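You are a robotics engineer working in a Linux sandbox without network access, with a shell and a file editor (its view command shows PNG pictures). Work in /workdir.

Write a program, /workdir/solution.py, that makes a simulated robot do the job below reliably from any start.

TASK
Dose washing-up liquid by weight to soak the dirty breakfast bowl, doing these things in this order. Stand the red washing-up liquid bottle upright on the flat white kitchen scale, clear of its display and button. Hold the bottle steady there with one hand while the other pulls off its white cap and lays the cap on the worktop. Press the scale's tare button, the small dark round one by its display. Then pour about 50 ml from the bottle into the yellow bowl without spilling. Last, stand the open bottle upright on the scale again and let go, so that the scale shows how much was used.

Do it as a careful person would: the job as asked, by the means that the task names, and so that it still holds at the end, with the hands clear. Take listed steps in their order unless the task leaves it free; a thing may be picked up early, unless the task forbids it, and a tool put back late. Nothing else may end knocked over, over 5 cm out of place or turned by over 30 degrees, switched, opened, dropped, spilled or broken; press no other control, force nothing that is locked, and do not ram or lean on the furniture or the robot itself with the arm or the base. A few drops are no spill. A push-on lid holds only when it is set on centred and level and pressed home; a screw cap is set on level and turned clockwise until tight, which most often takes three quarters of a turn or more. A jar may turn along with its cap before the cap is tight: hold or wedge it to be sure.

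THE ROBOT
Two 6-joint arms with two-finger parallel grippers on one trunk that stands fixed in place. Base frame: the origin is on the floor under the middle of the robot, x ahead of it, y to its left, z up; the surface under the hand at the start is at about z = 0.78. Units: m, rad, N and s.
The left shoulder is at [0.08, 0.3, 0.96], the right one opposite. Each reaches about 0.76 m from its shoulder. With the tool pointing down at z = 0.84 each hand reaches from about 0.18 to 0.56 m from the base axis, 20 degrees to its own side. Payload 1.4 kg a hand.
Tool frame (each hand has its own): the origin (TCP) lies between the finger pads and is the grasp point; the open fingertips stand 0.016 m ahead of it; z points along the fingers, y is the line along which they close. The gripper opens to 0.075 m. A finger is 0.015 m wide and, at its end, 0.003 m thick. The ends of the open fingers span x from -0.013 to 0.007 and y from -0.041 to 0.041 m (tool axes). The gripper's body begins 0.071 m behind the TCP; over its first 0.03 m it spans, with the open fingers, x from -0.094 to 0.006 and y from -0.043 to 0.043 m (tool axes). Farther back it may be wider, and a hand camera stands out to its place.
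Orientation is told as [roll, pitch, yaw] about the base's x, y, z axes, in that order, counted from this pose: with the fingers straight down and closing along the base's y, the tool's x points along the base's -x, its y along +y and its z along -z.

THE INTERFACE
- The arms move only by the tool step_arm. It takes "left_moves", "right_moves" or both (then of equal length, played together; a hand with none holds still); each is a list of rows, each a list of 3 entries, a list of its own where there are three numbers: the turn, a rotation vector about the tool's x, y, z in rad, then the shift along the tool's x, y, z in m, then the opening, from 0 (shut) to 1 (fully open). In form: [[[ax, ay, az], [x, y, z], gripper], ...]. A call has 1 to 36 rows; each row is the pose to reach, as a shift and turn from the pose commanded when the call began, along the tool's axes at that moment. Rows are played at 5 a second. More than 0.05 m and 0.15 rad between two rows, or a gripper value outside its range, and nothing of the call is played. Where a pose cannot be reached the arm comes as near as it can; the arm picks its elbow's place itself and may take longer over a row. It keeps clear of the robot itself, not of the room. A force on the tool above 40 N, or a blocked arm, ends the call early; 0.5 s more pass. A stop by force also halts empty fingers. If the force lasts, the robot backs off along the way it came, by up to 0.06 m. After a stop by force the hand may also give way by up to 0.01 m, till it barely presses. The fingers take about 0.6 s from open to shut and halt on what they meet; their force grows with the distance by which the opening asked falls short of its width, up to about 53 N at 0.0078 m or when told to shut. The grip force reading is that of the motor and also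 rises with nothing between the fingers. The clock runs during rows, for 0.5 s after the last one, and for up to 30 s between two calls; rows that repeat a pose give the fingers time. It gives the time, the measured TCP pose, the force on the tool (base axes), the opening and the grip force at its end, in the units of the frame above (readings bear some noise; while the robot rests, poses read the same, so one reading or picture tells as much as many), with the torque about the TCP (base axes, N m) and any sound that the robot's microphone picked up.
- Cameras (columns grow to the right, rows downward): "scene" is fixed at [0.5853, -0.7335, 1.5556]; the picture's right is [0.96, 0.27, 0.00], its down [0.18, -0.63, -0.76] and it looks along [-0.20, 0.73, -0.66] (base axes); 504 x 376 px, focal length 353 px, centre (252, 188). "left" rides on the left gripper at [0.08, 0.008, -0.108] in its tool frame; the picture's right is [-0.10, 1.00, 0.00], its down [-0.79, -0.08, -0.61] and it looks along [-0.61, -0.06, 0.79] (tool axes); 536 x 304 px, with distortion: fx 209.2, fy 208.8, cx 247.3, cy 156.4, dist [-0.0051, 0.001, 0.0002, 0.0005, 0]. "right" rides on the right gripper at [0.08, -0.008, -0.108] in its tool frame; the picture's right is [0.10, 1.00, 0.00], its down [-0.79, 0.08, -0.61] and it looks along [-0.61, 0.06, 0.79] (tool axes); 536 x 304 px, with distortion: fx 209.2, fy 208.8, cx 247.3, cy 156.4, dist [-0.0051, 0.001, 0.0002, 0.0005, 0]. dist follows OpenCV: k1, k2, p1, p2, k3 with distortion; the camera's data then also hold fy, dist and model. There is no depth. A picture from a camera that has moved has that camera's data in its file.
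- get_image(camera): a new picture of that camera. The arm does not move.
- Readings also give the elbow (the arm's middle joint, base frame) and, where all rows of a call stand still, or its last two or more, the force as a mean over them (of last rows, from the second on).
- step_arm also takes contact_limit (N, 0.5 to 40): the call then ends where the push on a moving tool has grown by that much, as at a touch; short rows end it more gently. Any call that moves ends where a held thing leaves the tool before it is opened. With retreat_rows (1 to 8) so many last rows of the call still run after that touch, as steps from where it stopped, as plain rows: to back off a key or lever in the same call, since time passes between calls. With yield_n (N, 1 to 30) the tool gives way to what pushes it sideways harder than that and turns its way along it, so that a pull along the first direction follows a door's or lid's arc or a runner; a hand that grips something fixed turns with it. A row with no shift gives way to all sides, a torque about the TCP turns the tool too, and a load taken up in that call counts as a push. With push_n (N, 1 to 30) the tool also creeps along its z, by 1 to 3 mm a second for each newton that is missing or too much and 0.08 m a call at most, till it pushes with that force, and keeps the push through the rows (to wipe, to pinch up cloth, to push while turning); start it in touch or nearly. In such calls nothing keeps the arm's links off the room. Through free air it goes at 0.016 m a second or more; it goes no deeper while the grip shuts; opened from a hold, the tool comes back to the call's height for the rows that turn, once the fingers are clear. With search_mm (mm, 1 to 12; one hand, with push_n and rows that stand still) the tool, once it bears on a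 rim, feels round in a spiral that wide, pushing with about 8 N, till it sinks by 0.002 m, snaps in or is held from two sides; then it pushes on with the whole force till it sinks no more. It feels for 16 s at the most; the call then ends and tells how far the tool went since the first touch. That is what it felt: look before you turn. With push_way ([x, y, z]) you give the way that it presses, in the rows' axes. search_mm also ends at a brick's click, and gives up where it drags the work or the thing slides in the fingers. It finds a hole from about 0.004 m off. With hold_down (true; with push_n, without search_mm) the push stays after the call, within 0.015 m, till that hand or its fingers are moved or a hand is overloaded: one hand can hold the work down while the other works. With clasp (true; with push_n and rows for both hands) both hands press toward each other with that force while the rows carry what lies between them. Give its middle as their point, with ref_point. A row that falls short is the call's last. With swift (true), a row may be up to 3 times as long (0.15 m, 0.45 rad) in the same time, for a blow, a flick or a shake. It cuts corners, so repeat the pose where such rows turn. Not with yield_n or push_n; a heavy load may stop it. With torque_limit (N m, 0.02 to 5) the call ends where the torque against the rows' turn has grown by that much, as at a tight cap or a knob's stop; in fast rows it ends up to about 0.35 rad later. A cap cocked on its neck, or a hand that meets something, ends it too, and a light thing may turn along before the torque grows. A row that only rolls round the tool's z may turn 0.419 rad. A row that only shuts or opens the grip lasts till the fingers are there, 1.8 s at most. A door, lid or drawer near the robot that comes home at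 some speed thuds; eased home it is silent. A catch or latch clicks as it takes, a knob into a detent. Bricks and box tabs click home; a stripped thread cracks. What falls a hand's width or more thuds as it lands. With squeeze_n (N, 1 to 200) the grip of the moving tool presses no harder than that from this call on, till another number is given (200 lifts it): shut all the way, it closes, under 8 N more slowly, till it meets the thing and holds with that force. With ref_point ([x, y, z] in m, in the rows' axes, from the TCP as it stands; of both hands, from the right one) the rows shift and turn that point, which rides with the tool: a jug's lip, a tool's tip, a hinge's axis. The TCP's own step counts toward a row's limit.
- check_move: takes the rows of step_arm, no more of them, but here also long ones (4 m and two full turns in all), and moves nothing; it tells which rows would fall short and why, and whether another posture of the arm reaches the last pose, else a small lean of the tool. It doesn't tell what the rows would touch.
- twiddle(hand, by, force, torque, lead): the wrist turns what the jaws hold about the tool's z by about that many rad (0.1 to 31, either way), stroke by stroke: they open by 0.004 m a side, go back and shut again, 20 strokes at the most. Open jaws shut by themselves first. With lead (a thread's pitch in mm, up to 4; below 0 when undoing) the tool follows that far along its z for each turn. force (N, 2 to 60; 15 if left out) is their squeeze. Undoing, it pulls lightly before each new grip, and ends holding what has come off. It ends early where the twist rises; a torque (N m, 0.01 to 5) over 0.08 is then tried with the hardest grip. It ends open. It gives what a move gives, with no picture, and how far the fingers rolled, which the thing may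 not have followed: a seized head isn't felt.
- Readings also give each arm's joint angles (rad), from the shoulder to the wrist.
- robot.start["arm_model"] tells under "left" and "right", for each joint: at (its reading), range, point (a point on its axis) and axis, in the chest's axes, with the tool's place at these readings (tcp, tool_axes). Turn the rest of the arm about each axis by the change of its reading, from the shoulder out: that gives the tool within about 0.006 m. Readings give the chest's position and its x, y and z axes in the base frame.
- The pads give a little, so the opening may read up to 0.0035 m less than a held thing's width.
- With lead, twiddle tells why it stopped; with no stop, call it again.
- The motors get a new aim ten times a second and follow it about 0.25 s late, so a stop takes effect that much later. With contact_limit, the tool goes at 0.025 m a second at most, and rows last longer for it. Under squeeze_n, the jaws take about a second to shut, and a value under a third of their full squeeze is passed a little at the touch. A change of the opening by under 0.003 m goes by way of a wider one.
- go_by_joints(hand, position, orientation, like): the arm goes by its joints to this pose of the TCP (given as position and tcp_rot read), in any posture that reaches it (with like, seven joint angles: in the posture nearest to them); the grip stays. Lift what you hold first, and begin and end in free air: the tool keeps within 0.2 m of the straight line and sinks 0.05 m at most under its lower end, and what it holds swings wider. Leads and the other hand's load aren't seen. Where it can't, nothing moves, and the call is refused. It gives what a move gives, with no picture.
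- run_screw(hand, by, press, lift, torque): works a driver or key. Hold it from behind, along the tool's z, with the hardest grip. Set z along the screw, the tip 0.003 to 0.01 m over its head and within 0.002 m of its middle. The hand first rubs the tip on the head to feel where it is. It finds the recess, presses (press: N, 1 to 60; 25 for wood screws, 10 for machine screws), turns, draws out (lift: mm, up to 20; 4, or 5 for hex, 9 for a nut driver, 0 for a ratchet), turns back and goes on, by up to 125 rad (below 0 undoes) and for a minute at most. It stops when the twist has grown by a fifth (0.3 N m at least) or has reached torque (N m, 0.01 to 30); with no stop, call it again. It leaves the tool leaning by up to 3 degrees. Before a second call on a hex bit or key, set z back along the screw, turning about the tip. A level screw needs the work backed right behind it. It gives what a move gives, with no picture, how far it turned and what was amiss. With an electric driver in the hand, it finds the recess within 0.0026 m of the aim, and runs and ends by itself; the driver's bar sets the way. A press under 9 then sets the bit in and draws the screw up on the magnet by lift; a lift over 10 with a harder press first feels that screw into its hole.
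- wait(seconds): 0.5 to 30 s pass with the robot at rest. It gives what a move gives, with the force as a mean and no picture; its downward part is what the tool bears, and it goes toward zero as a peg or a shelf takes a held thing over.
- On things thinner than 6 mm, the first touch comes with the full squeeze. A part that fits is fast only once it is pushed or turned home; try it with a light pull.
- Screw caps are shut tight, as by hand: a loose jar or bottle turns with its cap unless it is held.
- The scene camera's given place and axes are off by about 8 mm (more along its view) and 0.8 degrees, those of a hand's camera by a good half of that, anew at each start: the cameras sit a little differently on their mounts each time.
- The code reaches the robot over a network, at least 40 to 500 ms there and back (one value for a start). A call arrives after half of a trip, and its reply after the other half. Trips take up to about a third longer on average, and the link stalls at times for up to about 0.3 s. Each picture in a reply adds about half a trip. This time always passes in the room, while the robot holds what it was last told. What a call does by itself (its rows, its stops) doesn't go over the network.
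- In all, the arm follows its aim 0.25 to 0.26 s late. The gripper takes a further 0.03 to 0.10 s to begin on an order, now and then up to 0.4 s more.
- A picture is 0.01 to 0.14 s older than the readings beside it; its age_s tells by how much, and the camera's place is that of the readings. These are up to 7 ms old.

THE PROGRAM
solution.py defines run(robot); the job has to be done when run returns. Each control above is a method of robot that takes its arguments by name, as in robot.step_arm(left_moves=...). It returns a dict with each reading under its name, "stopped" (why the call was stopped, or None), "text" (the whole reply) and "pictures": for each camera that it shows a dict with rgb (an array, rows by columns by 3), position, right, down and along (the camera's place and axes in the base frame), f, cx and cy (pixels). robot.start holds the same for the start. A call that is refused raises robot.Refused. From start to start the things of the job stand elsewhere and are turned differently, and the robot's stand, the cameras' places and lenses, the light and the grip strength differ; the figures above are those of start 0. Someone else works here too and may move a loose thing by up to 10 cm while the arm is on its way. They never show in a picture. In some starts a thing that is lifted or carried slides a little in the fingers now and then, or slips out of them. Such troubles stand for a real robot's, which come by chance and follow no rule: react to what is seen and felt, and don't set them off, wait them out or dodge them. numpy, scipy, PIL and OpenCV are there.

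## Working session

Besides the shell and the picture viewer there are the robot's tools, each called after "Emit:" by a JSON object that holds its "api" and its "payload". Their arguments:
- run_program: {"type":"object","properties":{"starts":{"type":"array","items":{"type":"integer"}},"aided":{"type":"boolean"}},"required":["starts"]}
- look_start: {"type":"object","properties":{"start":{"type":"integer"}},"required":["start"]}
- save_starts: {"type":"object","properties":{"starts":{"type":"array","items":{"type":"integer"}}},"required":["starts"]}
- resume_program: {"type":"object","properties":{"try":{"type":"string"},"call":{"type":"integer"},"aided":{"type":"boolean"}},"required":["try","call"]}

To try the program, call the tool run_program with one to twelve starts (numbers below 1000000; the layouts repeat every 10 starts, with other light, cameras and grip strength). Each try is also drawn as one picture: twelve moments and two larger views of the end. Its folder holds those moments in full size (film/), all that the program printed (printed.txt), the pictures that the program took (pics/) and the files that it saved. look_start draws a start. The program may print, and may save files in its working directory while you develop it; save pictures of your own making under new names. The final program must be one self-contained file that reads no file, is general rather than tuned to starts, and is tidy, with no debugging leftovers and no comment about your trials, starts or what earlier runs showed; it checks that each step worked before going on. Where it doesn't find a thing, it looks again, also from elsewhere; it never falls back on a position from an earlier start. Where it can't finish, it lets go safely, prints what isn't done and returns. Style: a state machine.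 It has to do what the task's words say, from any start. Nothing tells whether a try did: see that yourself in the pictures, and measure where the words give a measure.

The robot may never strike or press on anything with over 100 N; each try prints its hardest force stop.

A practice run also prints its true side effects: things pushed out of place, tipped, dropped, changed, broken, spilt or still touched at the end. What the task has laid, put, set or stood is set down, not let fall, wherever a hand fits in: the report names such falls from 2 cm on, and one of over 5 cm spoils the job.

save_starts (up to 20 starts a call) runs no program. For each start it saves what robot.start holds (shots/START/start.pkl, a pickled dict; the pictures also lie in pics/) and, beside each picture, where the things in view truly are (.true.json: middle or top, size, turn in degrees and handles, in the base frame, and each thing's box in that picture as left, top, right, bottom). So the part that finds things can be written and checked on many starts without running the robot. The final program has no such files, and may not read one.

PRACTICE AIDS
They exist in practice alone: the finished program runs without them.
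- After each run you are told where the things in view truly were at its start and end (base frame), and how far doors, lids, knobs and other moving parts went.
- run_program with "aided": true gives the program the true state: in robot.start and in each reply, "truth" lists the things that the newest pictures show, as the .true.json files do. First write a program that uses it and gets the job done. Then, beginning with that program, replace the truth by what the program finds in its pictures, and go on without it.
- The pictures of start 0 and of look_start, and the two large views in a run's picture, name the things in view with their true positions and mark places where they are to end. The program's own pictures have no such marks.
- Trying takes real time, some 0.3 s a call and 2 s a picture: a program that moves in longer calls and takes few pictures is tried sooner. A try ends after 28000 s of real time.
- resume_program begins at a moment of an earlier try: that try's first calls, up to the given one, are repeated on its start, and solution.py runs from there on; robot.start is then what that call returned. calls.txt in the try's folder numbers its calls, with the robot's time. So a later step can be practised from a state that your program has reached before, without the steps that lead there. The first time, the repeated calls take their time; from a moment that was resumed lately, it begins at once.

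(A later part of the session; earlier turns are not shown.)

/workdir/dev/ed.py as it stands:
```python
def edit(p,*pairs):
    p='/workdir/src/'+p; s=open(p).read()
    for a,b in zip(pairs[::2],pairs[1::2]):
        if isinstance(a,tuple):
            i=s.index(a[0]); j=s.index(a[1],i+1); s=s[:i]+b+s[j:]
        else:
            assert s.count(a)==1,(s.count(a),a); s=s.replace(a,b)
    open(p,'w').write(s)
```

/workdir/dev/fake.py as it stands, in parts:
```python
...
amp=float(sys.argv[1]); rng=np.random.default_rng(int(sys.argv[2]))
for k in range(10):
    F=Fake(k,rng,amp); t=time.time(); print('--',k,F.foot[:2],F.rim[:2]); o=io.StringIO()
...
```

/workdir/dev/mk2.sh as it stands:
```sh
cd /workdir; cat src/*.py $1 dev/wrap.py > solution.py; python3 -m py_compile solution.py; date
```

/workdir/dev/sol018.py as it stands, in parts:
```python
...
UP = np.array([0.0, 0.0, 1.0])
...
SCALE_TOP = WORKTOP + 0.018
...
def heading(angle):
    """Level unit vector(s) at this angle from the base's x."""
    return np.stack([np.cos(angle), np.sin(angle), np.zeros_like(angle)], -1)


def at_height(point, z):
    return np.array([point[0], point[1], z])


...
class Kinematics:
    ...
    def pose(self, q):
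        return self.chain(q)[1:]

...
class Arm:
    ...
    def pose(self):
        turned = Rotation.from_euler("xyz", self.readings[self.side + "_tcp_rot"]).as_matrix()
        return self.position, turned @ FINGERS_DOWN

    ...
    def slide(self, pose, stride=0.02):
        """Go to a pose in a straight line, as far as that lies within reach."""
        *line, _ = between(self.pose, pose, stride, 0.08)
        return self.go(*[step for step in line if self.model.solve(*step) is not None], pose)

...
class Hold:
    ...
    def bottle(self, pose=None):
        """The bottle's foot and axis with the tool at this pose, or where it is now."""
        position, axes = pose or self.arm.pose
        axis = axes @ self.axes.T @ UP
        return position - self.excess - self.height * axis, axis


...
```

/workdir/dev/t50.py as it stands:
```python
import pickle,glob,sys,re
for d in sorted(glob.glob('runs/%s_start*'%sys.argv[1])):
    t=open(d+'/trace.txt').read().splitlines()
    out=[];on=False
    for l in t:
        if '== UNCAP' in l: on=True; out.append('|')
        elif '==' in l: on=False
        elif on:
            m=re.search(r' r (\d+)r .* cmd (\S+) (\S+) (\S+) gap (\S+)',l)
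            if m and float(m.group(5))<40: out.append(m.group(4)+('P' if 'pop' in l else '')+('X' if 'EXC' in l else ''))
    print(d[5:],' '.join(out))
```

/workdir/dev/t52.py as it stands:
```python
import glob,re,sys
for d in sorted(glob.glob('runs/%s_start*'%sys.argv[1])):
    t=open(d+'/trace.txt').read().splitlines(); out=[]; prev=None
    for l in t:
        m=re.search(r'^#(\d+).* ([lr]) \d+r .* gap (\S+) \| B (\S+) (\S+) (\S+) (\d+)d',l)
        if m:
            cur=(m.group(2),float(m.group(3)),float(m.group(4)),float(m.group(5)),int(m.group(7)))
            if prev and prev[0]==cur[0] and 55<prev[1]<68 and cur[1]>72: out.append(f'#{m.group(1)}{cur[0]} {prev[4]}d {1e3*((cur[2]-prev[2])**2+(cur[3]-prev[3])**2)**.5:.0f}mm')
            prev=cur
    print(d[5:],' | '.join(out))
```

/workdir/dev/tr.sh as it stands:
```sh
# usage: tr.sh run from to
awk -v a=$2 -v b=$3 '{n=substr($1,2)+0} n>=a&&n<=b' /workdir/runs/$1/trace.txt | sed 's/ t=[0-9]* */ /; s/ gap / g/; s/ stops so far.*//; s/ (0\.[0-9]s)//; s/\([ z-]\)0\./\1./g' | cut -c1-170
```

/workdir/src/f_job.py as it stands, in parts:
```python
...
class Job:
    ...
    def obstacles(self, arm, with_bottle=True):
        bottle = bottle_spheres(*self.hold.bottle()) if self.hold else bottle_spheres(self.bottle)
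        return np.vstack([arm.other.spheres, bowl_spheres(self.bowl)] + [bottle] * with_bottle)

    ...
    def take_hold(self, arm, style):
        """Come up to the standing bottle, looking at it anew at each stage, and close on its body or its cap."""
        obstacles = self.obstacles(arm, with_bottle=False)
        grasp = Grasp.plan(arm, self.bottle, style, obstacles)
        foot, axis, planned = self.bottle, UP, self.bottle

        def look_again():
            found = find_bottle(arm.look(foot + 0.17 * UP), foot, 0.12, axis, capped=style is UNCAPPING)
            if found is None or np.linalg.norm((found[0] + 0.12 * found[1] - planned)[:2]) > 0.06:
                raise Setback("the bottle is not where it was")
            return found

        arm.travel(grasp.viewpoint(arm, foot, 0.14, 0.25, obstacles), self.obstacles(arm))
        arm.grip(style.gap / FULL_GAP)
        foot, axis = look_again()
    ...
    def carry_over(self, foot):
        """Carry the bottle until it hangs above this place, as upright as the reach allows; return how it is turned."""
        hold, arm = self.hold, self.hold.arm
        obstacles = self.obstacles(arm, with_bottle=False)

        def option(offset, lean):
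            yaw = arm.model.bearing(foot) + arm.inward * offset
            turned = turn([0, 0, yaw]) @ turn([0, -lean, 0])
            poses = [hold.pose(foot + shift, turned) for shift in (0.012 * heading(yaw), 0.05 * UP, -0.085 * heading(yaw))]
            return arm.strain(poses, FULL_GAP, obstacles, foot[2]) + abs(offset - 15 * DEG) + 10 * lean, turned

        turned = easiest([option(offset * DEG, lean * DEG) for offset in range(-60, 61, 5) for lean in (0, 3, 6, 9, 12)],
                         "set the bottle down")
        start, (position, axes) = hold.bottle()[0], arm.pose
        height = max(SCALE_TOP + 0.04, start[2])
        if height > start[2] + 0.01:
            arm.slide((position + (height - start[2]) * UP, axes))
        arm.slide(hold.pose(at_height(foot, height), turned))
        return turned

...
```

```bash
cd /workdir && sed 's/^for k in range(10):/_i=Setback.__init__\nSetback.__init__=lambda s,*a:(_i(s,*a),sys.stderr.write(str([(f.name,f.lineno) for f in traceback.extract_stack()][2:-1])+str(F.foot)+"\\n"))[0]\nfor k in (0,4):/' dev/fake.py > /tmp/f2.py && python3 /tmp/f2.py 0 1 | cut -c1-200
```

```text
-- 0 [0.498 0.271] [ 0.514 -0.326]
   l-24/14 l-74/14 r63/22 r38/14 Setback in place: a pose is out of the right arm's reach | r38/14 Done: the scale shows that 47 g were used.
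   322 152 79 6 margin=0.052@carry_to_bowl arms=0.015@uncap bowl=0.035@dose apple=0.067@tare bottle=0.03@place bottle-bowl=0.029@dose lean=-9.251@place
-- 4 [0.476 0.284] [ 0.436 -0.183]
   l-27/14 l-70/14 r66/16 r26/14 Setback in place: a pose is out of the right arm's reach | l-39/14 Done: the scale shows that 47 g were used.
   324 153 79 6 margin=0.008@recover arms=0.016@uncap bowl=0.027@lay_cap apple=0.064@tare bottle=0.034@fetch bottle-bowl=0.027@dose lean=-9.271@place[('place', 70), ('set_down', 431), ('carry_over', 424), ('slide', 105), ('go', 100), ('way_through', 93), ('angles', 48)][ 0.5365 -0.327   0.8909]
[('place', 70), ('set_down', 431), ('carry_over', 424), ('slide', 105), ('go', 100), ('way_through', 93), ('angles', 48)][ 0.4589 -0.1784  0.8908]
```

```bash
cd /workdir && python3 - <<'E'
exec(open('/workdir/dev/ed.py').read())
edit('f_job.py','''        start, (position, axes) = hold.bottle()[0], arm.pose
        height = max(SCALE_TOP + 0.04, start[2])
        if height > start[2] + 0.01:
            arm.slide((position + (height - start[2]) * UP, axes))
        arm.slide(hold.pose(at_height(foot, height), turned))
''','''        if above[2] > start[2] + 0.01:
            arm.slide((position + (above[2] - start[2]) * UP, axes))
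        arm.slide(hold.pose(above, turned))
''','''        obstacles = self.obstacles(arm, with_bottle=False)

        def option(offset, lean):''','''        obstacles = self.obstacles(arm, with_bottle=False)
        start, (position, axes) = hold.bottle()[0], arm.pose
        above = at_height(foot, max(SCALE_TOP + 0.04, start[2]))

        def option(offset, lean):''',
'''[hold.pose(foot + shift, turned) for shift in (0.012 * heading(yaw), 0.05 * UP, -0.085 * heading(yaw))]''',
'''[hold.pose(place, turned) for place in (above + 0.01 * heading(yaw), foot, foot - 0.085 * heading(yaw))]''')
E
timeout 560 python3 dev/fake.py 0 1 | cut -c1-200 | grep -v '^--'; sh dev/mk2.sh dev/trace.py; cp solution.py dev/sol018.py
```

```text
   l-24/14 l-74/14 r63/22 r38/14 Done: the scale shows that 47 g were used.
   294 134 71 5 margin=0.052@carry_to_bowl arms=0.015@uncap bowl=0.035@dose apple=0.067@tare bottle=0.03@place bottle-bowl=0.029@dose lean=-8.676@place
   l-41/14 l-79/14 r72/22 r32/14 Done: the scale shows that 47 g were used.
   302 138 72 5 margin=0.052@prepare arms=0.022@uncap bowl=0.033@prepare apple=0.066@tare bottle=0.015@prepare bottle-bowl=0.027@dose lean=-8.241@place
   l-32/14 l-73/14 r74/22 r44/14 Done: the scale shows that 47 g were used.
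   296 135 71 5 margin=0.052@prepare arms=0.019@uncap bowl=0.035@dose apple=0.063@tare bottle=0.033@place bottle-bowl=0.028@dose lean=-8.619@place
   l-32/14 l-75/14 r76/22 r46/14 Done: the scale shows that 49 g were used.
   298 137 72 5 margin=0.054@prepare arms=0.022@uncap bowl=0.035@dose apple=0.061@tare bottle=0.029@prepare bottle-bowl=0.028@dose lean=-8.365@place
   l-27/14 l-70/14 r66/16 r26/14 Done: the scale shows that 47 g were used.
   294 133 71 6 margin=0.051@prepare arms=0.016@uncap bowl=0.027@lay_cap apple=0.064@tare bottle=0.034@fetch bottle-bowl=0.027@dose lean=-8.322@place
   l-32/14 l-74/14 r63/22 r38/14 Done: the scale shows that 47 g were used.
   292 134 71 6 margin=0.063@prepare arms=0.015@uncap bowl=0.036@dose apple=0.067@tare bottle=0.03@place bottle-bowl=0.028@dose lean=-8.661@place
   l-27/14 l-75/14 r77/22 r47/14 Done: the scale shows that 49 g were used.
   298 137 72 6 margin=0.06@prepare arms=0.022@uncap bowl=0.025@tare apple=0.061@tare bottle=0.031@place bottle-bowl=0.027@dose lean=-8.366@place
   l-48/14 l-73/14 r74/22 r44/14 Done: the scale shows that 47 g were used.
   295 135 71 6 margin=0.051@prepare arms=0.019@uncap bowl=0.036@dose apple=0.063@tare bottle=0.034@fetch bottle-bowl=0.028@dose lean=-8.619@place
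   l-30/14 l-68/14 r72/19 r37/14 Done: the scale shows that 48 g were used.
   297 135 72 4 margin=0.055@prepare arms=0.017@uncap bowl=0.035@dose apple=0.059@tare bottle=0.034@fetch bottle-bowl=0.027@dose lean=-7.754@place
   l-18/14 l-74/14 r63/22 r38/14 Done: the scale shows that 47 g were used.
   294 134 71 5 margin=0.051@prepare arms=0.015@uncap bowl=0.035@dose apple=0.067@tare bottle=0.034@fetch bottle-bowl=0.028@dose lean=-9.095@place
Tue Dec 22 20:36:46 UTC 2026
```

Emit:
{"api": "run_program", "payload": {"starts": [4,7,22,34,37,38,41,42,45,46,47,49], "aided": true}}

```text
start 4: the program ran to its end; ended at 285 s after 202 calls; force stops 0; side effects: none; picture: runs/018_start4/film.png
truly, at the start (base frame, m): washing-up liquid bottle middle [0.476, 0.284, 0.885], turned -67.0 degrees; kitchen scale pan top [0.64, 0.028, 0.798], turned 0.0 degrees; kitchen scale tare button middle [0.695, -0.076, 0.799], slid to -0.0 (shut 0.0, open 0.002); breakfast bowl middle [0.436, -0.183, 0.814], turned 100.0 degrees; washing-up liquid cap middle [0.476, 0.284, 0.985], turned -67.0 degrees; apple middle [0.68, -0.27, 0.813], turned -90.0 degrees; lid middle [0.695, -0.51, 0.839], turned -90.0 degrees; food box middle [0.695, -0.51, 0.81], turned -90.0 degrees; top pan unit pan drawer middle [0.679, -0.42, 0.668], slid to 0.0 (shut 0.0, open 0.595); kitchen scale middle [0.64, 0.01, 0.789], turned 0.0 degrees; rice cooker heat dial middle [0.783, -0.45, 0.832], turned to 210.0 degrees (shut 210.0, open 0.0); tea bag middle [0.72, 0.345, 0.791]; saucer middle [0.72, 0.345, 0.79], turned -90.0 degrees
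truly, at the end (base frame, m): washing-up liquid bottle middle [0.647, 0.029, 0.903], turned -78.0 degrees; kitchen scale pan top [0.64, 0.028, 0.798], turned 0.0 degrees; breakfast bowl middle [0.436, -0.183, 0.814], turned 100.0 degrees; washing-up liquid cap middle [0.483, 0.032, 0.789], turned -78.0 degrees
truly, parts that move: kitchen scale tare button slides from 0 (shut) to 2 (open) mm: -0 at the start, -0 to 1.1 on the way, -0 at the end; top pan unit pan drawer slides from 0 (shut) to 595 (open) mm: 0 at the start, 0 to 0 on the way, 0 at the end; rice cooker heat dial turns from 210 (shut) to 0 (open) degrees: 210 at the start, 210 to 210 on the way, 210 at the end; syrup pump slides from 0 (shut) to 14 (open) mm: -0 at the start, -0 to -0 on the way, -0 at the end; top cutlery unit drawer slides from 0 (shut) to 595 (open) mm: 0 at the start, 0 to 0 on the way, 0 at the end; dial turns from 0 (shut) to 355 (open) degrees: 0 at the start, 0 to 0 on the way, 0 at the end
Done: the scale shows that 52 g were used.

start 7: the program ran to its end; ended at 306 s after 200 calls; force stops 0; side effects: none; picture: runs/018_start7/film.png
truly, at the start (base frame, m): washing-up liquid bottle middle [0.403, 0.222, 0.885], turned 36.0 degrees; kitchen scale pan top [0.59, 0.028, 0.798], turned 0.0 degrees; kitchen scale tare button middle [0.645, -0.076, 0.799], slid to -0.0 (shut 0.0, open 0.002); breakfast bowl middle [0.482, -0.293, 0.814], turned -103.0 degrees; washing-up liquid cap middle [0.403, 0.222, 0.985], turned 36.0 degrees; tea bag middle [0.67, 0.345, 0.791]; saucer middle [0.67, 0.345, 0.79], turned -90.0 degrees; apple middle [0.63, -0.27, 0.813], turned -90.0 degrees; teaspoon middle [0.65, 0.455, 0.787], turned 6.0 degrees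; plastic cup middle [0.64, 0.53, 0.83], turned -90.0 degrees; kitchen scale middle [0.59, 0.01, 0.789], turned 0.0 degrees; lid middle [0.645, -0.51, 0.839], turned -90.0 degrees; food box middle [0.645, -0.51, 0.81], turned -90.0 degrees; syrup pump middle [0.751, 0.52, 0.967], slid to -0.0 (shut 0.0, open 0.014); chocolate syrup bottle middle [0.765, 0.52, 0.86], turned 0.0 degrees; measuring jug middle [0.83, 0.15, 0.852], turned -60.0 degrees
truly, at the end (base frame, m): washing-up liquid bottle middle [0.598, 0.036, 0.903], turned 44.0 degrees; kitchen scale pan top [0.59, 0.028, 0.798], turned 0.0 degrees; kitchen scale tare button middle [0.645, -0.076, 0.799], slid to -0.0 (shut 0.0, open 0.002); breakfast bowl middle [0.482, -0.293, 0.814], turned -103.0 degrees; washing-up liquid cap middle [0.433, 0.003, 0.789], turned 18.0 degrees
truly, parts that move: kitchen scale tare button slides from 0 (shut) to 2 (open) mm: -0 at the start, -0 to 1.2 on the way, -0 at the end; syrup pump slides from 0 (shut) to 14 (open) mm: -0 at the start, -0 to -0 on the way, -0 at the end; rice cooker heat dial turns from 210 (shut) to 0 (open) degrees: 210 at the start, 210 to 210 on the way, 210 at the end; top pan unit pan drawer slides from 0 (shut) to 595 (open) mm: 0 at the start, 0 to 0 on the way, 0 at the end; dial turns from 0 (shut) to 355 (open) degrees: 0 at the start, 0 to 0 on the way, 0 at the end; crockery cupboard door turns from 0 (shut) to 90 (open) degrees: 0 at the start, 0 to 0 on the way, 0 at the end
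Done: the scale shows that 51 g were used.

start 22: the program ran to its end; ended at 297 s after 206 calls; force stops 0; side effects: none; picture: runs/018_start22/film.png
truly, at the start (base frame, m): washing-up liquid bottle middle [0.436, 0.319, 0.885], turned 62.0 degrees; kitchen scale pan top [0.59, 0.028, 0.798], turned 0.0 degrees; breakfast bowl middle [0.487, -0.276, 0.814], turned 77.0 degrees; apple middle [0.63, -0.27, 0.813], turned -90.0 degrees; washing-up liquid cap middle [0.436, 0.319, 0.985], turned 62.0 degrees; lid middle [0.645, -0.51, 0.839], turned -90.0 degrees; food box middle [0.645, -0.51, 0.81], turned -90.0 degrees; rice cooker heat dial middle [0.733, -0.45, 0.832], turned to 210.0 degrees (shut 210.0, open 0.0); plastic cup middle [0.64, 0.53, 0.83], turned -90.0 degrees; kitchen scale middle [0.59, 0.01, 0.789], turned 0.0 degrees; mug middle [0.65, 0.69, 0.827], turned -100.0 degrees; top cutlery unit drawer middle [0.629, 0.583, 0.668], slid to 0.0 (shut 0.0, open 0.595); teaspoon middle [0.65, 0.455, 0.787], turned 6.0 degrees
truly, at the end (base frame, m): washing-up liquid bottle middle [0.592, 0.032, 0.903], turned 47.0 degrees; breakfast bowl middle [0.487, -0.276, 0.814], turned 77.0 degrees; washing-up liquid cap middle [0.428, 0.009, 0.789], turned 19.0 degrees
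truly, parts that move: rice cooker heat dial turns from 210 (shut) to 0 (open) degrees: 210 at the start, 210 to 210 on the way, 210 at the end; top cutlery unit drawer slides from 0 (shut) to 595 (open) mm: 0 at the start, 0 to 0 on the way, 0 at the end; top pan unit pan drawer slides from 0 (shut) to 595 (open) mm: 0 at the start, 0 to 0 on the way, 0 at the end; syrup pump slides from 0 (shut) to 14 (open) mm: -0 at the start, -0 to -0 on the way, -0 at the end; dial turns from 0 (shut) to 355 (open) degrees: 0 at the start, 0 to 0 on the way, 0 at the end; crockery cupboard door turns from 0 (shut) to 90 (open) degrees: 0 at the start, 0 to 0 on the way, 0 at the end; kitchen scale tare button slides from 0 (shut) to 2 (open) mm: -0 at the start, -0 to 1.6 on the way, -0 at the end
Done: the scale shows that 48 g were used.

start 34: the program ran to its end; ended at 297 s after 210 calls; force stops 0; side effects: none; picture: runs/018_start34/film.png
truly, at the start (base frame, m): washing-up liquid bottle middle [0.476, 0.284, 0.885], turned -67.0 degrees; kitchen scale pan top [0.64, 0.028, 0.798], turned 0.0 degrees; kitchen scale tare button middle [0.695, -0.076, 0.799], slid to -0.0 (shut 0.0, open 0.002); breakfast bowl middle [0.436, -0.183, 0.814], turned 100.0 degrees; washing-up liquid cap middle [0.476, 0.284, 0.985], turned -67.0 degrees; apple middle [0.68, -0.27, 0.813], turned -90.0 degrees; lid middle [0.695, -0.51, 0.839], turned -90.0 degrees; food box middle [0.695, -0.51, 0.81], turned -90.0 degrees; top pan unit pan drawer middle [0.679, -0.42, 0.668], slid to 0.0 (shut 0.0, open 0.595); kitchen scale middle [0.64, 0.01, 0.789], turned 0.0 degrees; rice cooker heat dial middle [0.783, -0.45, 0.832], turned to 210.0 degrees (shut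 210.0, open 0.0); tea bag middle [0.72, 0.345, 0.791]; saucer middle [0.72, 0.345, 0.79], turned -90.0 degrees
truly, at the end (base frame, m): washing-up liquid bottle middle [0.653, 0.035, 0.903], turned -72.0 degrees; kitchen scale pan top [0.64, 0.028, 0.798], turned 0.0 degrees; breakfast bowl middle [0.436, -0.183, 0.814], turned 100.0 degrees; washing-up liquid cap middle [0.497, 0.042, 0.789], turned -64.0 degrees
truly, parts that move: kitchen scale tare button slides from 0 (shut) to 2 (open) mm: -0 at the start, -0 to 0.8 on the way, -0 at the end; top pan unit pan drawer slides from 0 (shut) to 595 (open) mm: 0 at the start, 0 to 0 on the way, 0 at the end; rice cooker heat dial turns from 210 (shut) to 0 (open) degrees: 210 at the start, 210 to 210 on the way, 210 at the end; syrup pump slides from 0 (shut) to 14 (open) mm: -0 at the start, -0 to -0 on the way, -0 at the end; top cutlery unit drawer slides from 0 (shut) to 595 (open) mm: 0 at the start, 0 to 0 on the way, 0 at the end; dial turns from 0 (shut) to 355 (open) degrees: 0 at the start, 0 to 0 on the way, 0 at the end
Done: the scale shows that 52 g were used.

start 37: the program ran to its end; ended at 317 s after 231 calls; force stops 0; side effects: none; picture: runs/018_start37/film.png
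truly, at the start (base frame, m): washing-up liquid bottle middle [0.403, 0.222, 0.885], turned 36.0 degrees; kitchen scale pan top [0.59, 0.028, 0.798], turned 0.0 degrees; kitchen scale tare button middle [0.645, -0.076, 0.799], slid to -0.0 (shut 0.0, open 0.002); breakfast bowl middle [0.482, -0.293, 0.814], turned -103.0 degrees; washing-up liquid cap middle [0.403, 0.222, 0.985], turned 36.0 degrees; tea bag middle [0.67, 0.345, 0.791]; saucer middle [0.67, 0.345, 0.79], turned -90.0 degrees; apple middle [0.63, -0.27, 0.813], turned -90.0 degrees; teaspoon middle [0.65, 0.455, 0.787], turned 6.0 degrees; plastic cup middle [0.64, 0.53, 0.83], turned -90.0 degrees; kitchen scale middle [0.59, 0.01, 0.789], turned 0.0 degrees; lid middle [0.645, -0.51, 0.839], turned -90.0 degrees; food box middle [0.645, -0.51, 0.81], turned -90.0 degrees; syrup pump middle [0.751, 0.52, 0.967], slid to -0.0 (shut 0.0, open 0.014); chocolate syrup bottle middle [0.765, 0.52, 0.86], turned 0.0 degrees; measuring jug middle [0.83, 0.15, 0.852], turned -60.0 degrees
truly, at the end (base frame, m): washing-up liquid bottle middle [0.594, 0.031, 0.903], turned 47.0 degrees; kitchen scale pan top [0.59, 0.028, 0.798], turned 0.0 degrees; kitchen scale tare button middle [0.645, -0.076, 0.799], slid to -0.0 (shut 0.0, open 0.002); breakfast bowl middle [0.482, -0.293, 0.814], turned -103.0 degrees; washing-up liquid cap middle [0.425, 0.015, 0.789], turned 4.0 degrees
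truly, parts that move: kitchen scale tare button slides from 0 (shut) to 2 (open) mm: -0 at the start, -0 to 1.2 on the way, -0 at the end; syrup pump slides from 0 (shut) to 14 (open) mm: -0 at the start, -0 to -0 on the way, -0 at the end; rice cooker heat dial turns from 210 (shut) to 0 (open) degrees: 210 at the start, 210 to 210 on the way, 210 at the end; top pan unit pan drawer slides from 0 (shut) to 595 (open) mm: 0 at the start, 0 to 0 on the way, 0 at the end; dial turns from 0 (shut) to 355 (open) degrees: 0 at the start, 0 to 0 on the way, 0 at the end; crockery cupboard door turns from 0 (shut) to 90 (open) degrees: 0 at the start, 0 to 0 on the way, 0 at the end
Setback in carry_to_bowl: the bottle has slid down in the fingers
Done: the scale shows that 52 g were used.

start 38: the program ran to its end; ended at 414 s after 319 calls; force stops 0; side effects: none; picture: runs/018_start38/film.png
truly, at the start (base frame, m): washing-up liquid bottle middle [0.444, 0.301, 0.885], turned -97.0 degrees; kitchen scale pan top [0.59, 0.078, 0.798], turned 0.0 degrees; kitchen scale tare button middle [0.645, -0.026, 0.799], slid to -0.0 (shut 0.0, open 0.002); breakfast bowl middle [0.436, -0.174, 0.814], turned 144.0 degrees; apple middle [0.63, -0.22, 0.813], turned -90.0 degrees; lid middle [0.645, -0.46, 0.839], turned -90.0 degrees; food box middle [0.645, -0.46, 0.81], turned -90.0 degrees; washing-up liquid cap middle [0.444, 0.301, 0.985], turned -97.0 degrees; rice cooker heat dial middle [0.733, -0.4, 0.832], turned to 210.0 degrees (shut 210.0, open 0.0); plastic cup middle [0.64, 0.58, 0.83], turned -90.0 degrees; kitchen scale middle [0.59, 0.06, 0.789], turned 0.0 degrees; teaspoon middle [0.65, 0.505, 0.787], turned 6.0 degrees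; top cutlery unit drawer middle [0.629, 0.633, 0.668], slid to 0.0 (shut 0.0, open 0.595); mug middle [0.65, 0.74, 0.827], turned -100.0 degrees
truly, at the end (base frame, m): washing-up liquid bottle middle [0.595, 0.075, 0.903], turned -104.0 degrees; kitchen scale pan top [0.59, 0.078, 0.798], turned 0.0 degrees; kitchen scale tare button middle [0.645, -0.026, 0.799], slid to -0.0 (shut 0.0, open 0.002); breakfast bowl middle [0.436, -0.174, 0.814], turned 144.0 degrees; washing-up liquid cap middle [0.422, 0.048, 0.789], turned -121.0 degrees
truly, parts that move: kitchen scale tare button slides from 0 (shut) to 2 (open) mm: -0 at the start, -0 to 1.5 on the way, -0 at the end; rice cooker heat dial turns from 210 (shut) to 0 (open) degrees: 210 at the start, 210 to 210 on the way, 210 at the end; top cutlery unit drawer slides from 0 (shut) to 595 (open) mm: 0 at the start, 0 to 0 on the way, 0 at the end; top pan unit pan drawer slides from 0 (shut) to 595 (open) mm: 0 at the start, 0 to 0 on the way, 0 at the end; syrup pump slides from 0 (shut) to 14 (open) mm: -0 at the start, -0 to -0 on the way, -0 at the end; dial turns from 0 (shut) to 355 (open) degrees: 0 at the start, 0 to 0 on the way, 0 at the end; crockery cupboard door turns from 0 (shut) to 90 (open) degrees: 0 at the start, 0 to 0 on the way, 0 at the end
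Setback in tare: the scale does not show zero
Setback in lift: the bottle is not where it was
Done: the scale shows that 52 g were used.

start 41: the program ran to its end; ended at 324 s after 232 calls; force stops 0; side effects: none; picture: runs/018_start41/film.png
truly, at the start (base frame, m): washing-up liquid bottle middle [0.398, 0.266, 0.885], turned 131.0 degrees; kitchen scale pan top [0.54, -0.022, 0.798], turned 0.0 degrees; kitchen scale tare button middle [0.595, -0.126, 0.799], slid to -0.0 (shut 0.0, open 0.002); breakfast bowl middle [0.335, -0.252, 0.814], turned -2.0 degrees; washing-up liquid cap middle [0.398, 0.266, 0.985], turned 131.0 degrees; tea bag middle [0.62, 0.295, 0.791]; saucer middle [0.62, 0.295, 0.79], turned -90.0 degrees; teaspoon middle [0.6, 0.405, 0.787], turned 6.0 degrees; apple middle [0.58, -0.32, 0.813], turned -90.0 degrees; plastic cup middle [0.59, 0.48, 0.83], turned -90.0 degrees; syrup pump middle [0.701, 0.47, 0.967], slid to -0.0 (shut 0.0, open 0.014); chocolate syrup bottle middle [0.715, 0.47, 0.86], turned 0.0 degrees; teapot middle [0.805, 0.31, 0.839], turned -65.0 degrees; teapot lid middle [0.807, 0.307, 0.909], turned -65.0 degrees; kitchen scale middle [0.54, -0.04, 0.789], turned 0.0 degrees; lid middle [0.595, -0.56, 0.839], turned -90.0 degrees
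truly, at the end (base frame, m): washing-up liquid bottle middle [0.546, -0.023, 0.903], turned 138.0 degrees; kitchen scale pan top [0.54, -0.022, 0.798], turned 0.0 degrees; kitchen scale tare button middle [0.595, -0.126, 0.799], slid to -0.0 (shut 0.0, open 0.002); breakfast bowl middle [0.335, -0.252, 0.814], turned -2.0 degrees; washing-up liquid cap middle [0.379, -0.039, 0.789], turned 81.0 degrees; apple middle [0.58, -0.32, 0.813], turned -90.0 degrees
truly, parts that move: kitchen scale tare button slides from 0 (shut) to 2 (open) mm: -0 at the start, -0 to 0.9 on the way, -0 at the end; syrup pump slides from 0 (shut) to 14 (open) mm: -0 at the start, -0 to -0 on the way, -0 at the end; dial turns from 0 (shut) to 355 (open) degrees: 0 at the start, 0 to 0 on the way, 0 at the end; rice cooker heat dial turns from 210 (shut) to 0 (open) degrees: 210 at the start, 210 to 210 on the way, 210 at the end
Setback in place: the bottle has slid down in the fingers
Done: the scale shows that 53 g were used.

start 42: the program ran to its end; ended at 316 s after 203 calls; force stops 0; side effects: none; picture: runs/018_start42/film.png
truly, at the start (base frame, m): washing-up liquid bottle middle [0.436, 0.319, 0.885], turned 62.0 degrees; kitchen scale pan top [0.59, 0.028, 0.798], turned 0.0 degrees; breakfast bowl middle [0.487, -0.276, 0.814], turned 77.0 degrees; apple middle [0.63, -0.27, 0.813], turned -90.0 degrees; washing-up liquid cap middle [0.436, 0.319, 0.985], turned 62.0 degrees; lid middle [0.645, -0.51, 0.839], turned -90.0 degrees; food box middle [0.645, -0.51, 0.81], turned -90.0 degrees; rice cooker heat dial middle [0.733, -0.45, 0.832], turned to 210.0 degrees (shut 210.0, open 0.0); plastic cup middle [0.64, 0.53, 0.83],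 turned -90.0 degrees; kitchen scale middle [0.59, 0.01, 0.789], turned 0.0 degrees; top cutlery unit drawer middle [0.629, 0.583, 0.668], slid to 0.0 (shut 0.0, open 0.595); teaspoon middle [0.65, 0.455, 0.787], turned 6.0 degrees
truly, at the end (base frame, m): washing-up liquid bottle middle [0.593, 0.037, 0.903], turned 58.0 degrees; kitchen scale pan top [0.59, 0.028, 0.798], turned 0.0 degrees; breakfast bowl middle [0.487, -0.276, 0.814], turned 77.0 degrees; washing-up liquid cap middle [0.433, 0.013, 0.789], turned 37.0 degrees
truly, parts that move: rice cooker heat dial turns from 210 (shut) to 0 (open) degrees: 210 at the start, 210 to 210 on the way, 210 at the end; top cutlery unit drawer slides from 0 (shut) to 595 (open) mm: 0 at the start, 0 to 0 on the way, 0 at the end; top pan unit pan drawer slides from 0 (shut) to 595 (open) mm: 0 at the start, 0 to 0 on the way, 0 at the end; syrup pump slides from 0 (shut) to 14 (open) mm: -0 at the start, -0 to -0 on the way, -0 at the end; dial turns from 0 (shut) to 355 (open) degrees: 0 at the start, 0 to 0 on the way, 0 at the end; kitchen scale tare button slides from 0 (shut) to 2 (open) mm: -0 at the start, -0 to 1.3 on the way, -0 at the end
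Done: the scale shows that 54 g were used.

start 45: the program ran to its end; ended at 292 s after 208 calls; force stops 0; side effects: none; picture: runs/018_start45/film.png
truly, at the start (base frame, m): washing-up liquid bottle middle [0.485, 0.211, 0.885], turned -136.0 degrees; kitchen scale pan top [0.64, -0.022, 0.798], turned 0.0 degrees; kitchen scale tare button middle [0.695, -0.126, 0.799], slid to -0.0 (shut 0.0, open 0.002); breakfast bowl middle [0.54, -0.287, 0.814], turned -84.0 degrees; washing-up liquid cap middle [0.485, 0.211, 0.985], turned -136.0 degrees; apple middle [0.68, -0.32, 0.813], turned -90.0 degrees; kitchen scale middle [0.64, -0.04, 0.789], turned 0.0 degrees; top pan unit pan drawer middle [0.679, -0.47, 0.668], slid to 0.0 (shut 0.0, open 0.595); lid middle [0.695, -0.56, 0.839], turned -90.0 degrees; food box middle [0.695, -0.56, 0.81], turned -90.0 degrees; tea bag middle [0.72, 0.295, 0.791]; saucer middle [0.72, 0.295, 0.79], turned -90.0 degrees; plastic cup middle [0.69, 0.48, 0.83], turned -90.0 degrees; rice cooker heat dial middle [0.783, -0.5, 0.832], turned to 210.0 degrees (shut 210.0, open 0.0); teaspoon middle [0.7, 0.405, 0.787], turned 6.0 degrees
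truly, at the end (base frame, m): washing-up liquid bottle middle [0.646, -0.021, 0.903], turned -140.0 degrees; kitchen scale pan top [0.64, -0.022, 0.798], turned 0.0 degrees; breakfast bowl middle [0.54, -0.287, 0.814], turned -84.0 degrees; washing-up liquid cap middle [0.489, -0.044, 0.789], turned -170.0 degrees
truly, parts that move: kitchen scale tare button slides from 0 (shut) to 2 (open) mm: -0 at the start, -0 to 1 on the way, -0 at the end; top pan unit pan drawer slides from 0 (shut) to 595 (open) mm: 0 at the start, 0 to 0 on the way, 0 at the end; rice cooker heat dial turns from 210 (shut) to 0 (open) degrees: 210 at the start, 210 to 210 on the way, 210 at the end; top cutlery unit drawer slides from 0 (shut) to 595 (open) mm: 0 at the start, 0 to 0 on the way, 0 at the end; syrup pump slides from 0 (shut) to 14 (open) mm: -0 at the start, -0 to -0 on the way, -0 at the end; dial turns from 0 (shut) to 355 (open) degrees: 0 at the start, 0 to 0 on the way, 0 at the end
Done: the scale shows that 49 g were used.

start 46: the program ran to its end; ended at 317 s after 206 calls; force stops 0; side effects: none; picture: runs/018_start46/film.png
truly, at the start (base frame, m): washing-up liquid bottle middle [0.471, 0.287, 0.885], turned 136.0 degrees; kitchen scale pan top [0.54, 0.028, 0.798], turned 0.0 degrees; kitchen scale tare button middle [0.595, -0.076, 0.799], slid to -0.0 (shut 0.0, open 0.002); breakfast bowl middle [0.448, -0.214, 0.814], turned -6.0 degrees; washing-up liquid cap middle [0.471, 0.287, 0.985], turned 136.0 degrees; apple middle [0.58, -0.27, 0.813], turned -90.0 degrees; lid middle [0.595, -0.51, 0.839], turned -90.0 degrees; food box middle [0.595, -0.51, 0.81], turned -90.0 degrees; rice cooker heat dial middle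 [0.683, -0.45, 0.832], turned to 210.0 degrees (shut 210.0, open 0.0); saucer middle [0.62, 0.345, 0.79], turned -90.0 degrees; kitchen scale middle [0.54, 0.01, 0.789], turned 0.0 degrees; plastic cup middle [0.59, 0.53, 0.83], turned -90.0 degrees; rice cooker middle [0.813, -0.45, 0.875], turned -90.0 degrees
truly, at the end (base frame, m): washing-up liquid bottle middle [0.547, 0.033, 0.903], turned 124.0 degrees; kitchen scale pan top [0.54, 0.028, 0.798], turned 0.0 degrees; breakfast bowl middle [0.448, -0.214, 0.814], turned -6.0 degrees; washing-up liquid cap middle [0.382, -0.002, 0.789], turned 94.0 degrees; apple middle [0.58, -0.27, 0.813], turned -90.0 degrees
truly, parts that move: kitchen scale tare button slides from 0 (shut) to 2 (open) mm: -0 at the start, -0 to 1.3 on the way, -0 at the end; rice cooker heat dial turns from 210 (shut) to 0 (open) degrees: 210 at the start, 210 to 210 on the way, 210 at the end; syrup pump slides from 0 (shut) to 14 (open) mm: -0 at the start, -0 to -0 on the way, -0 at the end; dial turns from 0 (shut) to 355 (open) degrees: 0 at the start, 0 to 0 on the way, 0 at the end
Done: the scale shows that 52 g were used.

start 47: the program ran to its end; ended at 279 s after 207 calls; force stops 0; side effects: none; picture: runs/018_start47/film.png
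truly, at the start (base frame, m): washing-up liquid bottle middle [0.403, 0.222, 0.885], turned 36.0 degrees; kitchen scale pan top [0.59, 0.028, 0.798], turned 0.0 degrees; kitchen scale tare button middle [0.645, -0.076, 0.799], slid to -0.0 (shut 0.0, open 0.002); breakfast bowl middle [0.482, -0.293, 0.814], turned -103.0 degrees; washing-up liquid cap middle [0.403, 0.222, 0.985], turned 36.0 degrees; tea bag middle [0.67, 0.345, 0.791]; saucer middle [0.67, 0.345, 0.79], turned -90.0 degrees; apple middle [0.63, -0.27, 0.813], turned -90.0 degrees; teaspoon middle [0.65, 0.455, 0.787], turned 6.0 degrees; plastic cup middle [0.64, 0.53, 0.83], turned -90.0 degrees; kitchen scale middle [0.59, 0.01, 0.789], turned 0.0 degrees; lid middle [0.645, -0.51, 0.839], turned -90.0 degrees; food box middle [0.645, -0.51, 0.81], turned -90.0 degrees; syrup pump middle [0.751, 0.52, 0.967], slid to -0.0 (shut 0.0, open 0.014); chocolate syrup bottle middle [0.765, 0.52, 0.86], turned 0.0 degrees; measuring jug middle [0.83, 0.15, 0.852], turned -60.0 degrees
truly, at the end (base frame, m): washing-up liquid bottle middle [0.594, 0.032, 0.903], turned 45.0 degrees; kitchen scale pan top [0.59, 0.028, 0.798], turned 0.0 degrees; breakfast bowl middle [0.482, -0.293, 0.814], turned -103.0 degrees; washing-up liquid cap middle [0.44, 0.018, 0.789], turned -4.0 degrees
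truly, parts that move: kitchen scale tare button slides from 0 (shut) to 2 (open) mm: -0 at the start, -0 to 1.8 on the way, -0 at the end; syrup pump slides from 0 (shut) to 14 (open) mm: -0 at the start, -0 to -0 on the way, -0 at the end; rice cooker heat dial turns from 210 (shut) to 0 (open) degrees: 210 at the start, 210 to 210 on the way, 210 at the end; top pan unit pan drawer slides from 0 (shut) to 595 (open) mm: 0 at the start, 0 to 0 on the way, 0 at the end; dial turns from 0 (shut) to 355 (open) degrees: 0 at the start, 0 to 0 on the way, 0 at the end; crockery cupboard door turns from 0 (shut) to 90 (open) degrees: 0 at the start, 0 to 0 on the way, 0 at the end
Done: the scale shows that 53 g were used.

start 49: the program ran to its end; ended at 282 s after 204 calls; force stops 0; side effects: none; picture: runs/018_start49/film.png
truly, at the start (base frame, m): washing-up liquid bottle middle [0.558, 0.229, 0.885], turned 62.0 degrees; kitchen scale pan top [0.64, -0.022, 0.798], turned 0.0 degrees; kitchen scale tare button middle [0.695, -0.126, 0.799], slid to -0.0 (shut 0.0, open 0.002); breakfast bowl middle [0.488, -0.33, 0.814], turned -16.0 degrees; washing-up liquid cap middle [0.558, 0.229, 0.985], turned 62.0 degrees; apple middle [0.68, -0.32, 0.813], turned -90.0 degrees; tea bag middle [0.72, 0.295, 0.791]; saucer middle [0.72, 0.295, 0.79], turned -90.0 degrees; plastic cup middle [0.69, 0.48, 0.83], turned -90.0 degrees; teaspoon middle [0.7, 0.405, 0.787], turned 6.0 degrees; kitchen scale middle [0.64, -0.04, 0.789], turned 0.0 degrees; lid middle [0.695, -0.56, 0.839], turned -90.0 degrees; food box middle [0.695, -0.56, 0.81], turned -90.0 degrees; rice cooker heat dial middle [0.783, -0.5, 0.832], turned to 210.0 degrees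 (shut 210.0, open 0.0); syrup pump middle [0.801, 0.47, 0.967], slid to -0.0 (shut 0.0, open 0.014)
truly, at the end (base frame, m): washing-up liquid bottle middle [0.648, -0.015, 0.903], turned 38.0 degrees; kitchen scale pan top [0.64, -0.022, 0.798], turned 0.0 degrees; breakfast bowl middle [0.488, -0.33, 0.814], turned -16.0 degrees; washing-up liquid cap middle [0.479, -0.041, 0.789], turned -6.0 degrees
truly, parts that move: kitchen scale tare button slides from 0 (shut) to 2 (open) mm: -0 at the start, -0 to 1.9 on the way, -0 at the end; rice cooker heat dial turns from 210 (shut) to 0 (open) degrees: 210 at the start, 210 to 210 on the way, 210 at the end; syrup pump slides from 0 (shut) to 14 (open) mm: -0 at the start, -0 to -0 on the way, -0 at the end; top pan unit pan drawer slides from 0 (shut) to 595 (open) mm: 0 at the start, 0 to 0 on the way, 0 at the end; top cutlery unit drawer slides from 0 (shut) to 595 (open) mm: 0 at the start, 0 to 0 on the way, 0 at the end; dial turns from 0 (shut) to 355 (open) degrees: 0 at the start, 0 to 0 on the way, 0 at the end
Done: the scale shows that 47 g were used.
```

```bash
cd /workdir; python3 dev/t52.py 018; for d in runs/018_*; do echo -n "${d:9} "; grep bottle_pivot $d/trace.txt | awk '{printf "%s(%.2f) ", $4,$6}'; grep -E '== PLACE' $d/trace.txt | tail -n +2 | awk '{printf " true %s", $10}'; echo; done; python3 dev/t50.py 018; python3 dev/slips.py 018 | grep -v -E 'tilt (5[0-9]|3[0-9])|PUT_BACK'; grep -E '==|SETBACK' runs/018_start38/trace.txt | awk '{printf "%s %s; ", $1,$4}'
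```

```text
018_start22 #34l 4d 7mm | #81l 0d 0mm | #194r 1d 2mm
018_start34 #36l 1d 1mm | #85l 0d 0mm | #198r 3d 5mm
018_start37 #33l 3d 5mm | #82l 0d 0mm | #126r 1d 3mm | #219r 2d 3mm
018_start38 #36l 3d 5mm | #83l 0d 0mm | #236r 3d 6mm | #271l 1d 2mm | #303l 2d 4mm
018_start4 #32l 1d 1mm | #80l 0d 0mm | #189r 2d 4mm
018_start41 #27l 1d 2mm | #55l 1d 1mm | #105l 0d 0mm | #220r 0d 1mm
018_start42 #31l 2d 3mm | #81l 0d 0mm | #191r 1d 3mm
018_start45 #38l 1d 1mm | #88l 0d 0mm | #196r 2d 3mm
018_start46 #33l 2d 3mm | #83l 0d 0mm | #194r 2d 4mm
018_start47 #35l 3d 6mm | #85l 0d 0mm | #195r 2d 2mm
018_start49 #32l 2d 4mm | #86l 0d 0mm | #191r 4d 6mm
018_start7 #32l 3d 4mm | #80l 0d 0mm | #188r 3d 5mm
start22 15.5(0.82) 23.0(0.84)  true 7d
start34 16.0(0.78) 28.5(0.79)  true 14d
start37 14.0(0.70) 24.0(0.77)  true 9d
start38 18.0(0.85) 17.0(0.83)  true 2d true 0d true 1d
start4 14.0(0.76) 16.5(0.73)  true 5d
start41 12.0(0.69) 20.5(0.70)  true 1d true 7d
start42 16.5(0.80) 16.0(0.81)  true 2d
start45 11.0(0.81) 11.5(0.82)  true 3d
start46 12.0(0.70) 11.0(0.70)  true 1d
start47 13.0(0.74) 12.5(0.77)  true 2d
start49 15.0(0.65) 15.0(0.69)  true 3d
start7 14.0(0.76) 26.5(0.81)  true 14d
018_start22 | -5 46 22P -13 5
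018_start34 | -4 60 23P -8 7
018_start37 | -6P 20 -8 4
018_start38 | -5 22P -5 7
018_start4 | -6 61 24P -7 6
018_start41 | -5 35 20P -6 10
018_start42 | -5 38P 19 -9 5
018_start45 | -5 48 22P -6 4
018_start46 | -7 42 22P 1 3
018_start47 | -3P 36 24 -2 3
018_start49 | -6 50 60 16P -8 7
018_start7 | -5 47 26P 0 5
018_start22 185 PLACE right bottle rel [ 0.006 -0.002  0.008] -> [ 0.015 -0.006  0.008] tilt 1
018_start34 123 CARRY_TO_BOWL right bottle rel [ 0.014 -0.002  0.003] -> [0.007 0.003 0.   ] tilt 2
018_start37 117 LIFT right bottle rel [-0.    -0.    -0.001] -> [0.046 0.002 0.002] tilt 3
018_start4 180 PLACE right bottle rel [ 0.001  0.003 -0.003] -> [ 0.013 -0.002  0.001] tilt 2
018_start41 20 FETCH left bottle rel [-0.001 -0.003 -0.003] -> [ 0.046 -0.007  0.006] tilt 4
#0 PREPARE; #6 SURVEY; #10 FETCH; #25 PLACE; #38 SURVEY; #42 STEADY; #54 UNCAP; #71 LAY_CAP; #81 RELEASE; #86 TARE; #109 the; #109 RECOVER; #110 SURVEY; #114 TARE; #134 LIFT; #141 the; #141 RECOVER; #144 SURVEY; #145 LIFT; #163 CARRY_TO_BOWL; #171 DOSE; #220 PUT_BACK; #224 PLACE; #238 SURVEY; #244 FETCH; #259 PLACE; #273 SURVEY; #277 FETCH; #291 PLACE; #305 SURVEY; #309 WEIGH; #318 CLEAR; 
```

```bash
cd /workdir && sh dev/tr.sh 018_start38 93 114 | sed 's/| B.*z.798//' ; echo ...; sh dev/tr.sh 018_start38 135 152 | grep -v ' r [0-9]*r'; echo ...; sh dev/tr.sh 018_start38 224 309 | grep -v -E ' [lr] [0-9]*r'
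```

```text
#93 find_scale .644 -.019 .818 rot 0 0 4 q .6781
#93 fit_panel .641 -.017 .820 rot 2 -5 4 q 24 32
#94 r 2r .629 -.023 .842 cmd 2 -1 -4 g0.0  
#95 r 1r .633 -.024 .845 cmd 2 -2 -4 g0.0  
#96 r 2r .635 -.024 .844 cmd 0 -2 -8 g0.0  
#97 r 2r .635 -.024 .839 cmd -1 -2 -9 g0.0  
#98 r 2r .636 -.024 .836 cmd -2 -3 -10 g0.0  
#99 r 2r .637 -.023 .832 cmd -3 -3 -12 g0.0  
#100 r 2r .639 -.022 .830 cmd -4 -5 -15 g0.0  
#101 r 2r .640 -.022 .830 cmd -6 -5 -19 g0.0  
#102 r 1r .640 -.021 .830 cmd -9 -6 -20 g0.0  
#103 r 1r .639 -.021 .829 cmd -14 -8 -29 g0.0  
#104 r 2r .639 -.021 .828 cmd -22 -12 -42 g0.0  
#105 r 3r .629 -.025 .850 cmd 3 -1 12 g0.0  
#106 r 4r .599 -.043 .881 cmd 1 -2 8 g0.0  
#107 find_scale .642 -.019 .824 rot 0 0 4 q .6956
#107 fit_panel .642 -.018 .825 rot 2 -5 4 q 24 36
#107 read_display 248 q .8280 243 .8380 246 .8550 248
#108 r 3r .576 -.055 .897 cmd 0 -2 8 g0.0  
#109 find_scale .637 -.017 .828 rot 0 0 4 q .7131
#109 fit_panel .641 -.017 .827 rot 2 -5 4 q 24 36
#109 read_display 248 q .8490 243 .8600 246 .8750 248
#109 SETBACK the scale does not show zero
#109 == RECOVER  C .422 .048 .789 0d
#110 r 13r .243 -.215 1.080 cmd -2 -1 -0 g0.0  C .422 .048 .789 0d 
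#110 == SURVEY 
#111 find_bottle .608 .077 .877 lean .6 -1.1 q .9114 .9993
#111 find_bowl None 
#111 find_scale None q .3497
#112 l 2r .242 .216 1.081 cmd -1 -0 -1 g75.1  
#113 r 2r .241 -.216 1.081 cmd 0 1 -1 g0.0  
#114 find_bowl .438 -.189 .824 
#114 find_scale .633 -.019 .800 rot 0 0 0 q .6373
#114 bottle .591 .090 .798 bowl .426 -.169 .848 pan .578 .085 .798 yaw 0 true bowl .436 -.174 .814 scale .590 .060 .789
#114 == TARE 
...
#137 find_bottle .597 .110 .932 lean -2.7 -.3 q .9035 .8828
#139 find_bottle .594 .100 .932 lean -4.7 -1.4 q .8636 .5165 (1.1s)
#141 find_bottle .535 .176 .956 lean -4.4 -2.8 q .7647 .3938 (1.4s)
#141 SETBACK the bottle is not where it was
#141 == RECOVER | B .596 .086 .903 0d z.798 C .422 .048 .789 0d
#144 == SURVEY | B .596 .086 .903 0d z.798
#145 find_bottle .609 .076 .877 lean .7 -1.2 q .9114 .9998
#145 find_bowl .438 -.187 .827 
#145 find_scale .634 -.019 .800 rot 0 0 0 q .7381
#145 bottle .591 .090 .798 bowl .426 -.169 .848 pan .579 .085 .798 yaw 0 true bowl .436 -.174 .814 scale .590 .060 .789
#145 == LIFT | B .596 .086 .903 0d z.798
#147 find_bottle .597 .111 .932 lean -2.3 -.1 q .9052 .8736
#149 find_bottle .594 .100 .932 lean -4.7 -1.4 q .4646 .5914 (1.2s)
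#151 find_bottle .588 .095 .931 lean -4.7 -1.5 q .7647 .4599 (1.3s)
...
#224 bottle_pivot 17.0 q .8276 .7710
#224 == PLACE | B .446 -.170 1.003 2d z.896
#225 bottle_sag -.025 
#225 find_scale None q .4847
#227 bottle_sag .005 
#238 == SURVEY | B .590 .085 .903 0d z.798
#239 find_bottle .596 .081 .883 lean .2 -1.2 q .8987 .9904
#239 find_bowl None 
#239 find_scale None q .4574
#242 find_bowl .437 -.188 .824 
#242 find_scale None q .5481
#243 find_scale None q .5645
#244 find_scale .706 .066 .800 rot 0 0 5 q .8371
#244 bottle .582 .091 .798 bowl .425 -.168 .848 pan .642 .165 .798 yaw 5 true bowl .436 -.174 .814 scale .590 .060 .789
#244 == FETCH | B .590 .085 .903 0d z.798
#247 find_bottle .591 .085 .912 lean .2 -.7 q .8641 .8789
#249 find_bottle .586 .084 .911 lean -.4 .4 q .8348 .5940
#252 find_bottle .587 .084 .912 lean -.1 .3 q .4286 .4428 (1.5s)
#255 find_bottle .586 .084 .911 lean .1 .3 q .7500 .6234 (1.7s)
#258 bottle_sag .002 
#259 == PLACE | B .591 .086 .956 0d z.851
#260 bottle_sag .005 
#260 find_scale None q 0
#262 bottle_sag .002 
#273 == SURVEY | B .654 .156 .903 0d z.798
#274 find_bottle .661 .148 .888 lean -.4 -.9 q .8481 .9926
#274 find_bowl None 
#274 find_scale None q .4916
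#277 find_bowl .442 -.196 .824 
#277 find_scale .639 -.027 .800 rot 0 0 0 q .8323
#277 bottle .650 .154 .798 bowl .429 -.176 .848 pan .584 .077 .798 yaw 0 true bowl .436 -.174 .814 scale .590 .060 .789
#277 == FETCH | B .654 .156 .903 0d z.798
#279 find_bottle .655 .156 .912 lean .5 -.5 q .8922 .8853
#281 find_bottle .654 .155 .912 lean -.3 .1 q .3776 .4850 (1.2s)
#284 find_bottle .650 .155 .910 lean -.1 .4 q .5085 .4427 (1.8s)
#287 find_bottle .650 .154 .910 lean -.5 .6 q .3939 .2510 (1.5s)
#290 bottle_sag .002 
#291 == PLACE | B .655 .156 .953 1d z.848
#292 bottle_sag .005 
#292 find_scale None q -0
#294 bottle_sag .005 
#305 == SURVEY | B .595 .075 .903 0d z.798
#306 find_bottle .604 .064 .884 lean .1 -1.2 q .8481 .9899
#306 find_bowl None 
#306 find_scale None q .4128
#309 find_bowl .437 -.186 .834 
#309 bottle .591 .074 .798 bowl .429 -.174 .848 pan .584 .077 .798 yaw 0 true bowl .436 -.174 .814 scale .590 .060 .789
#309 == WEIGH | B .595 .075 .903 0d z.798
```

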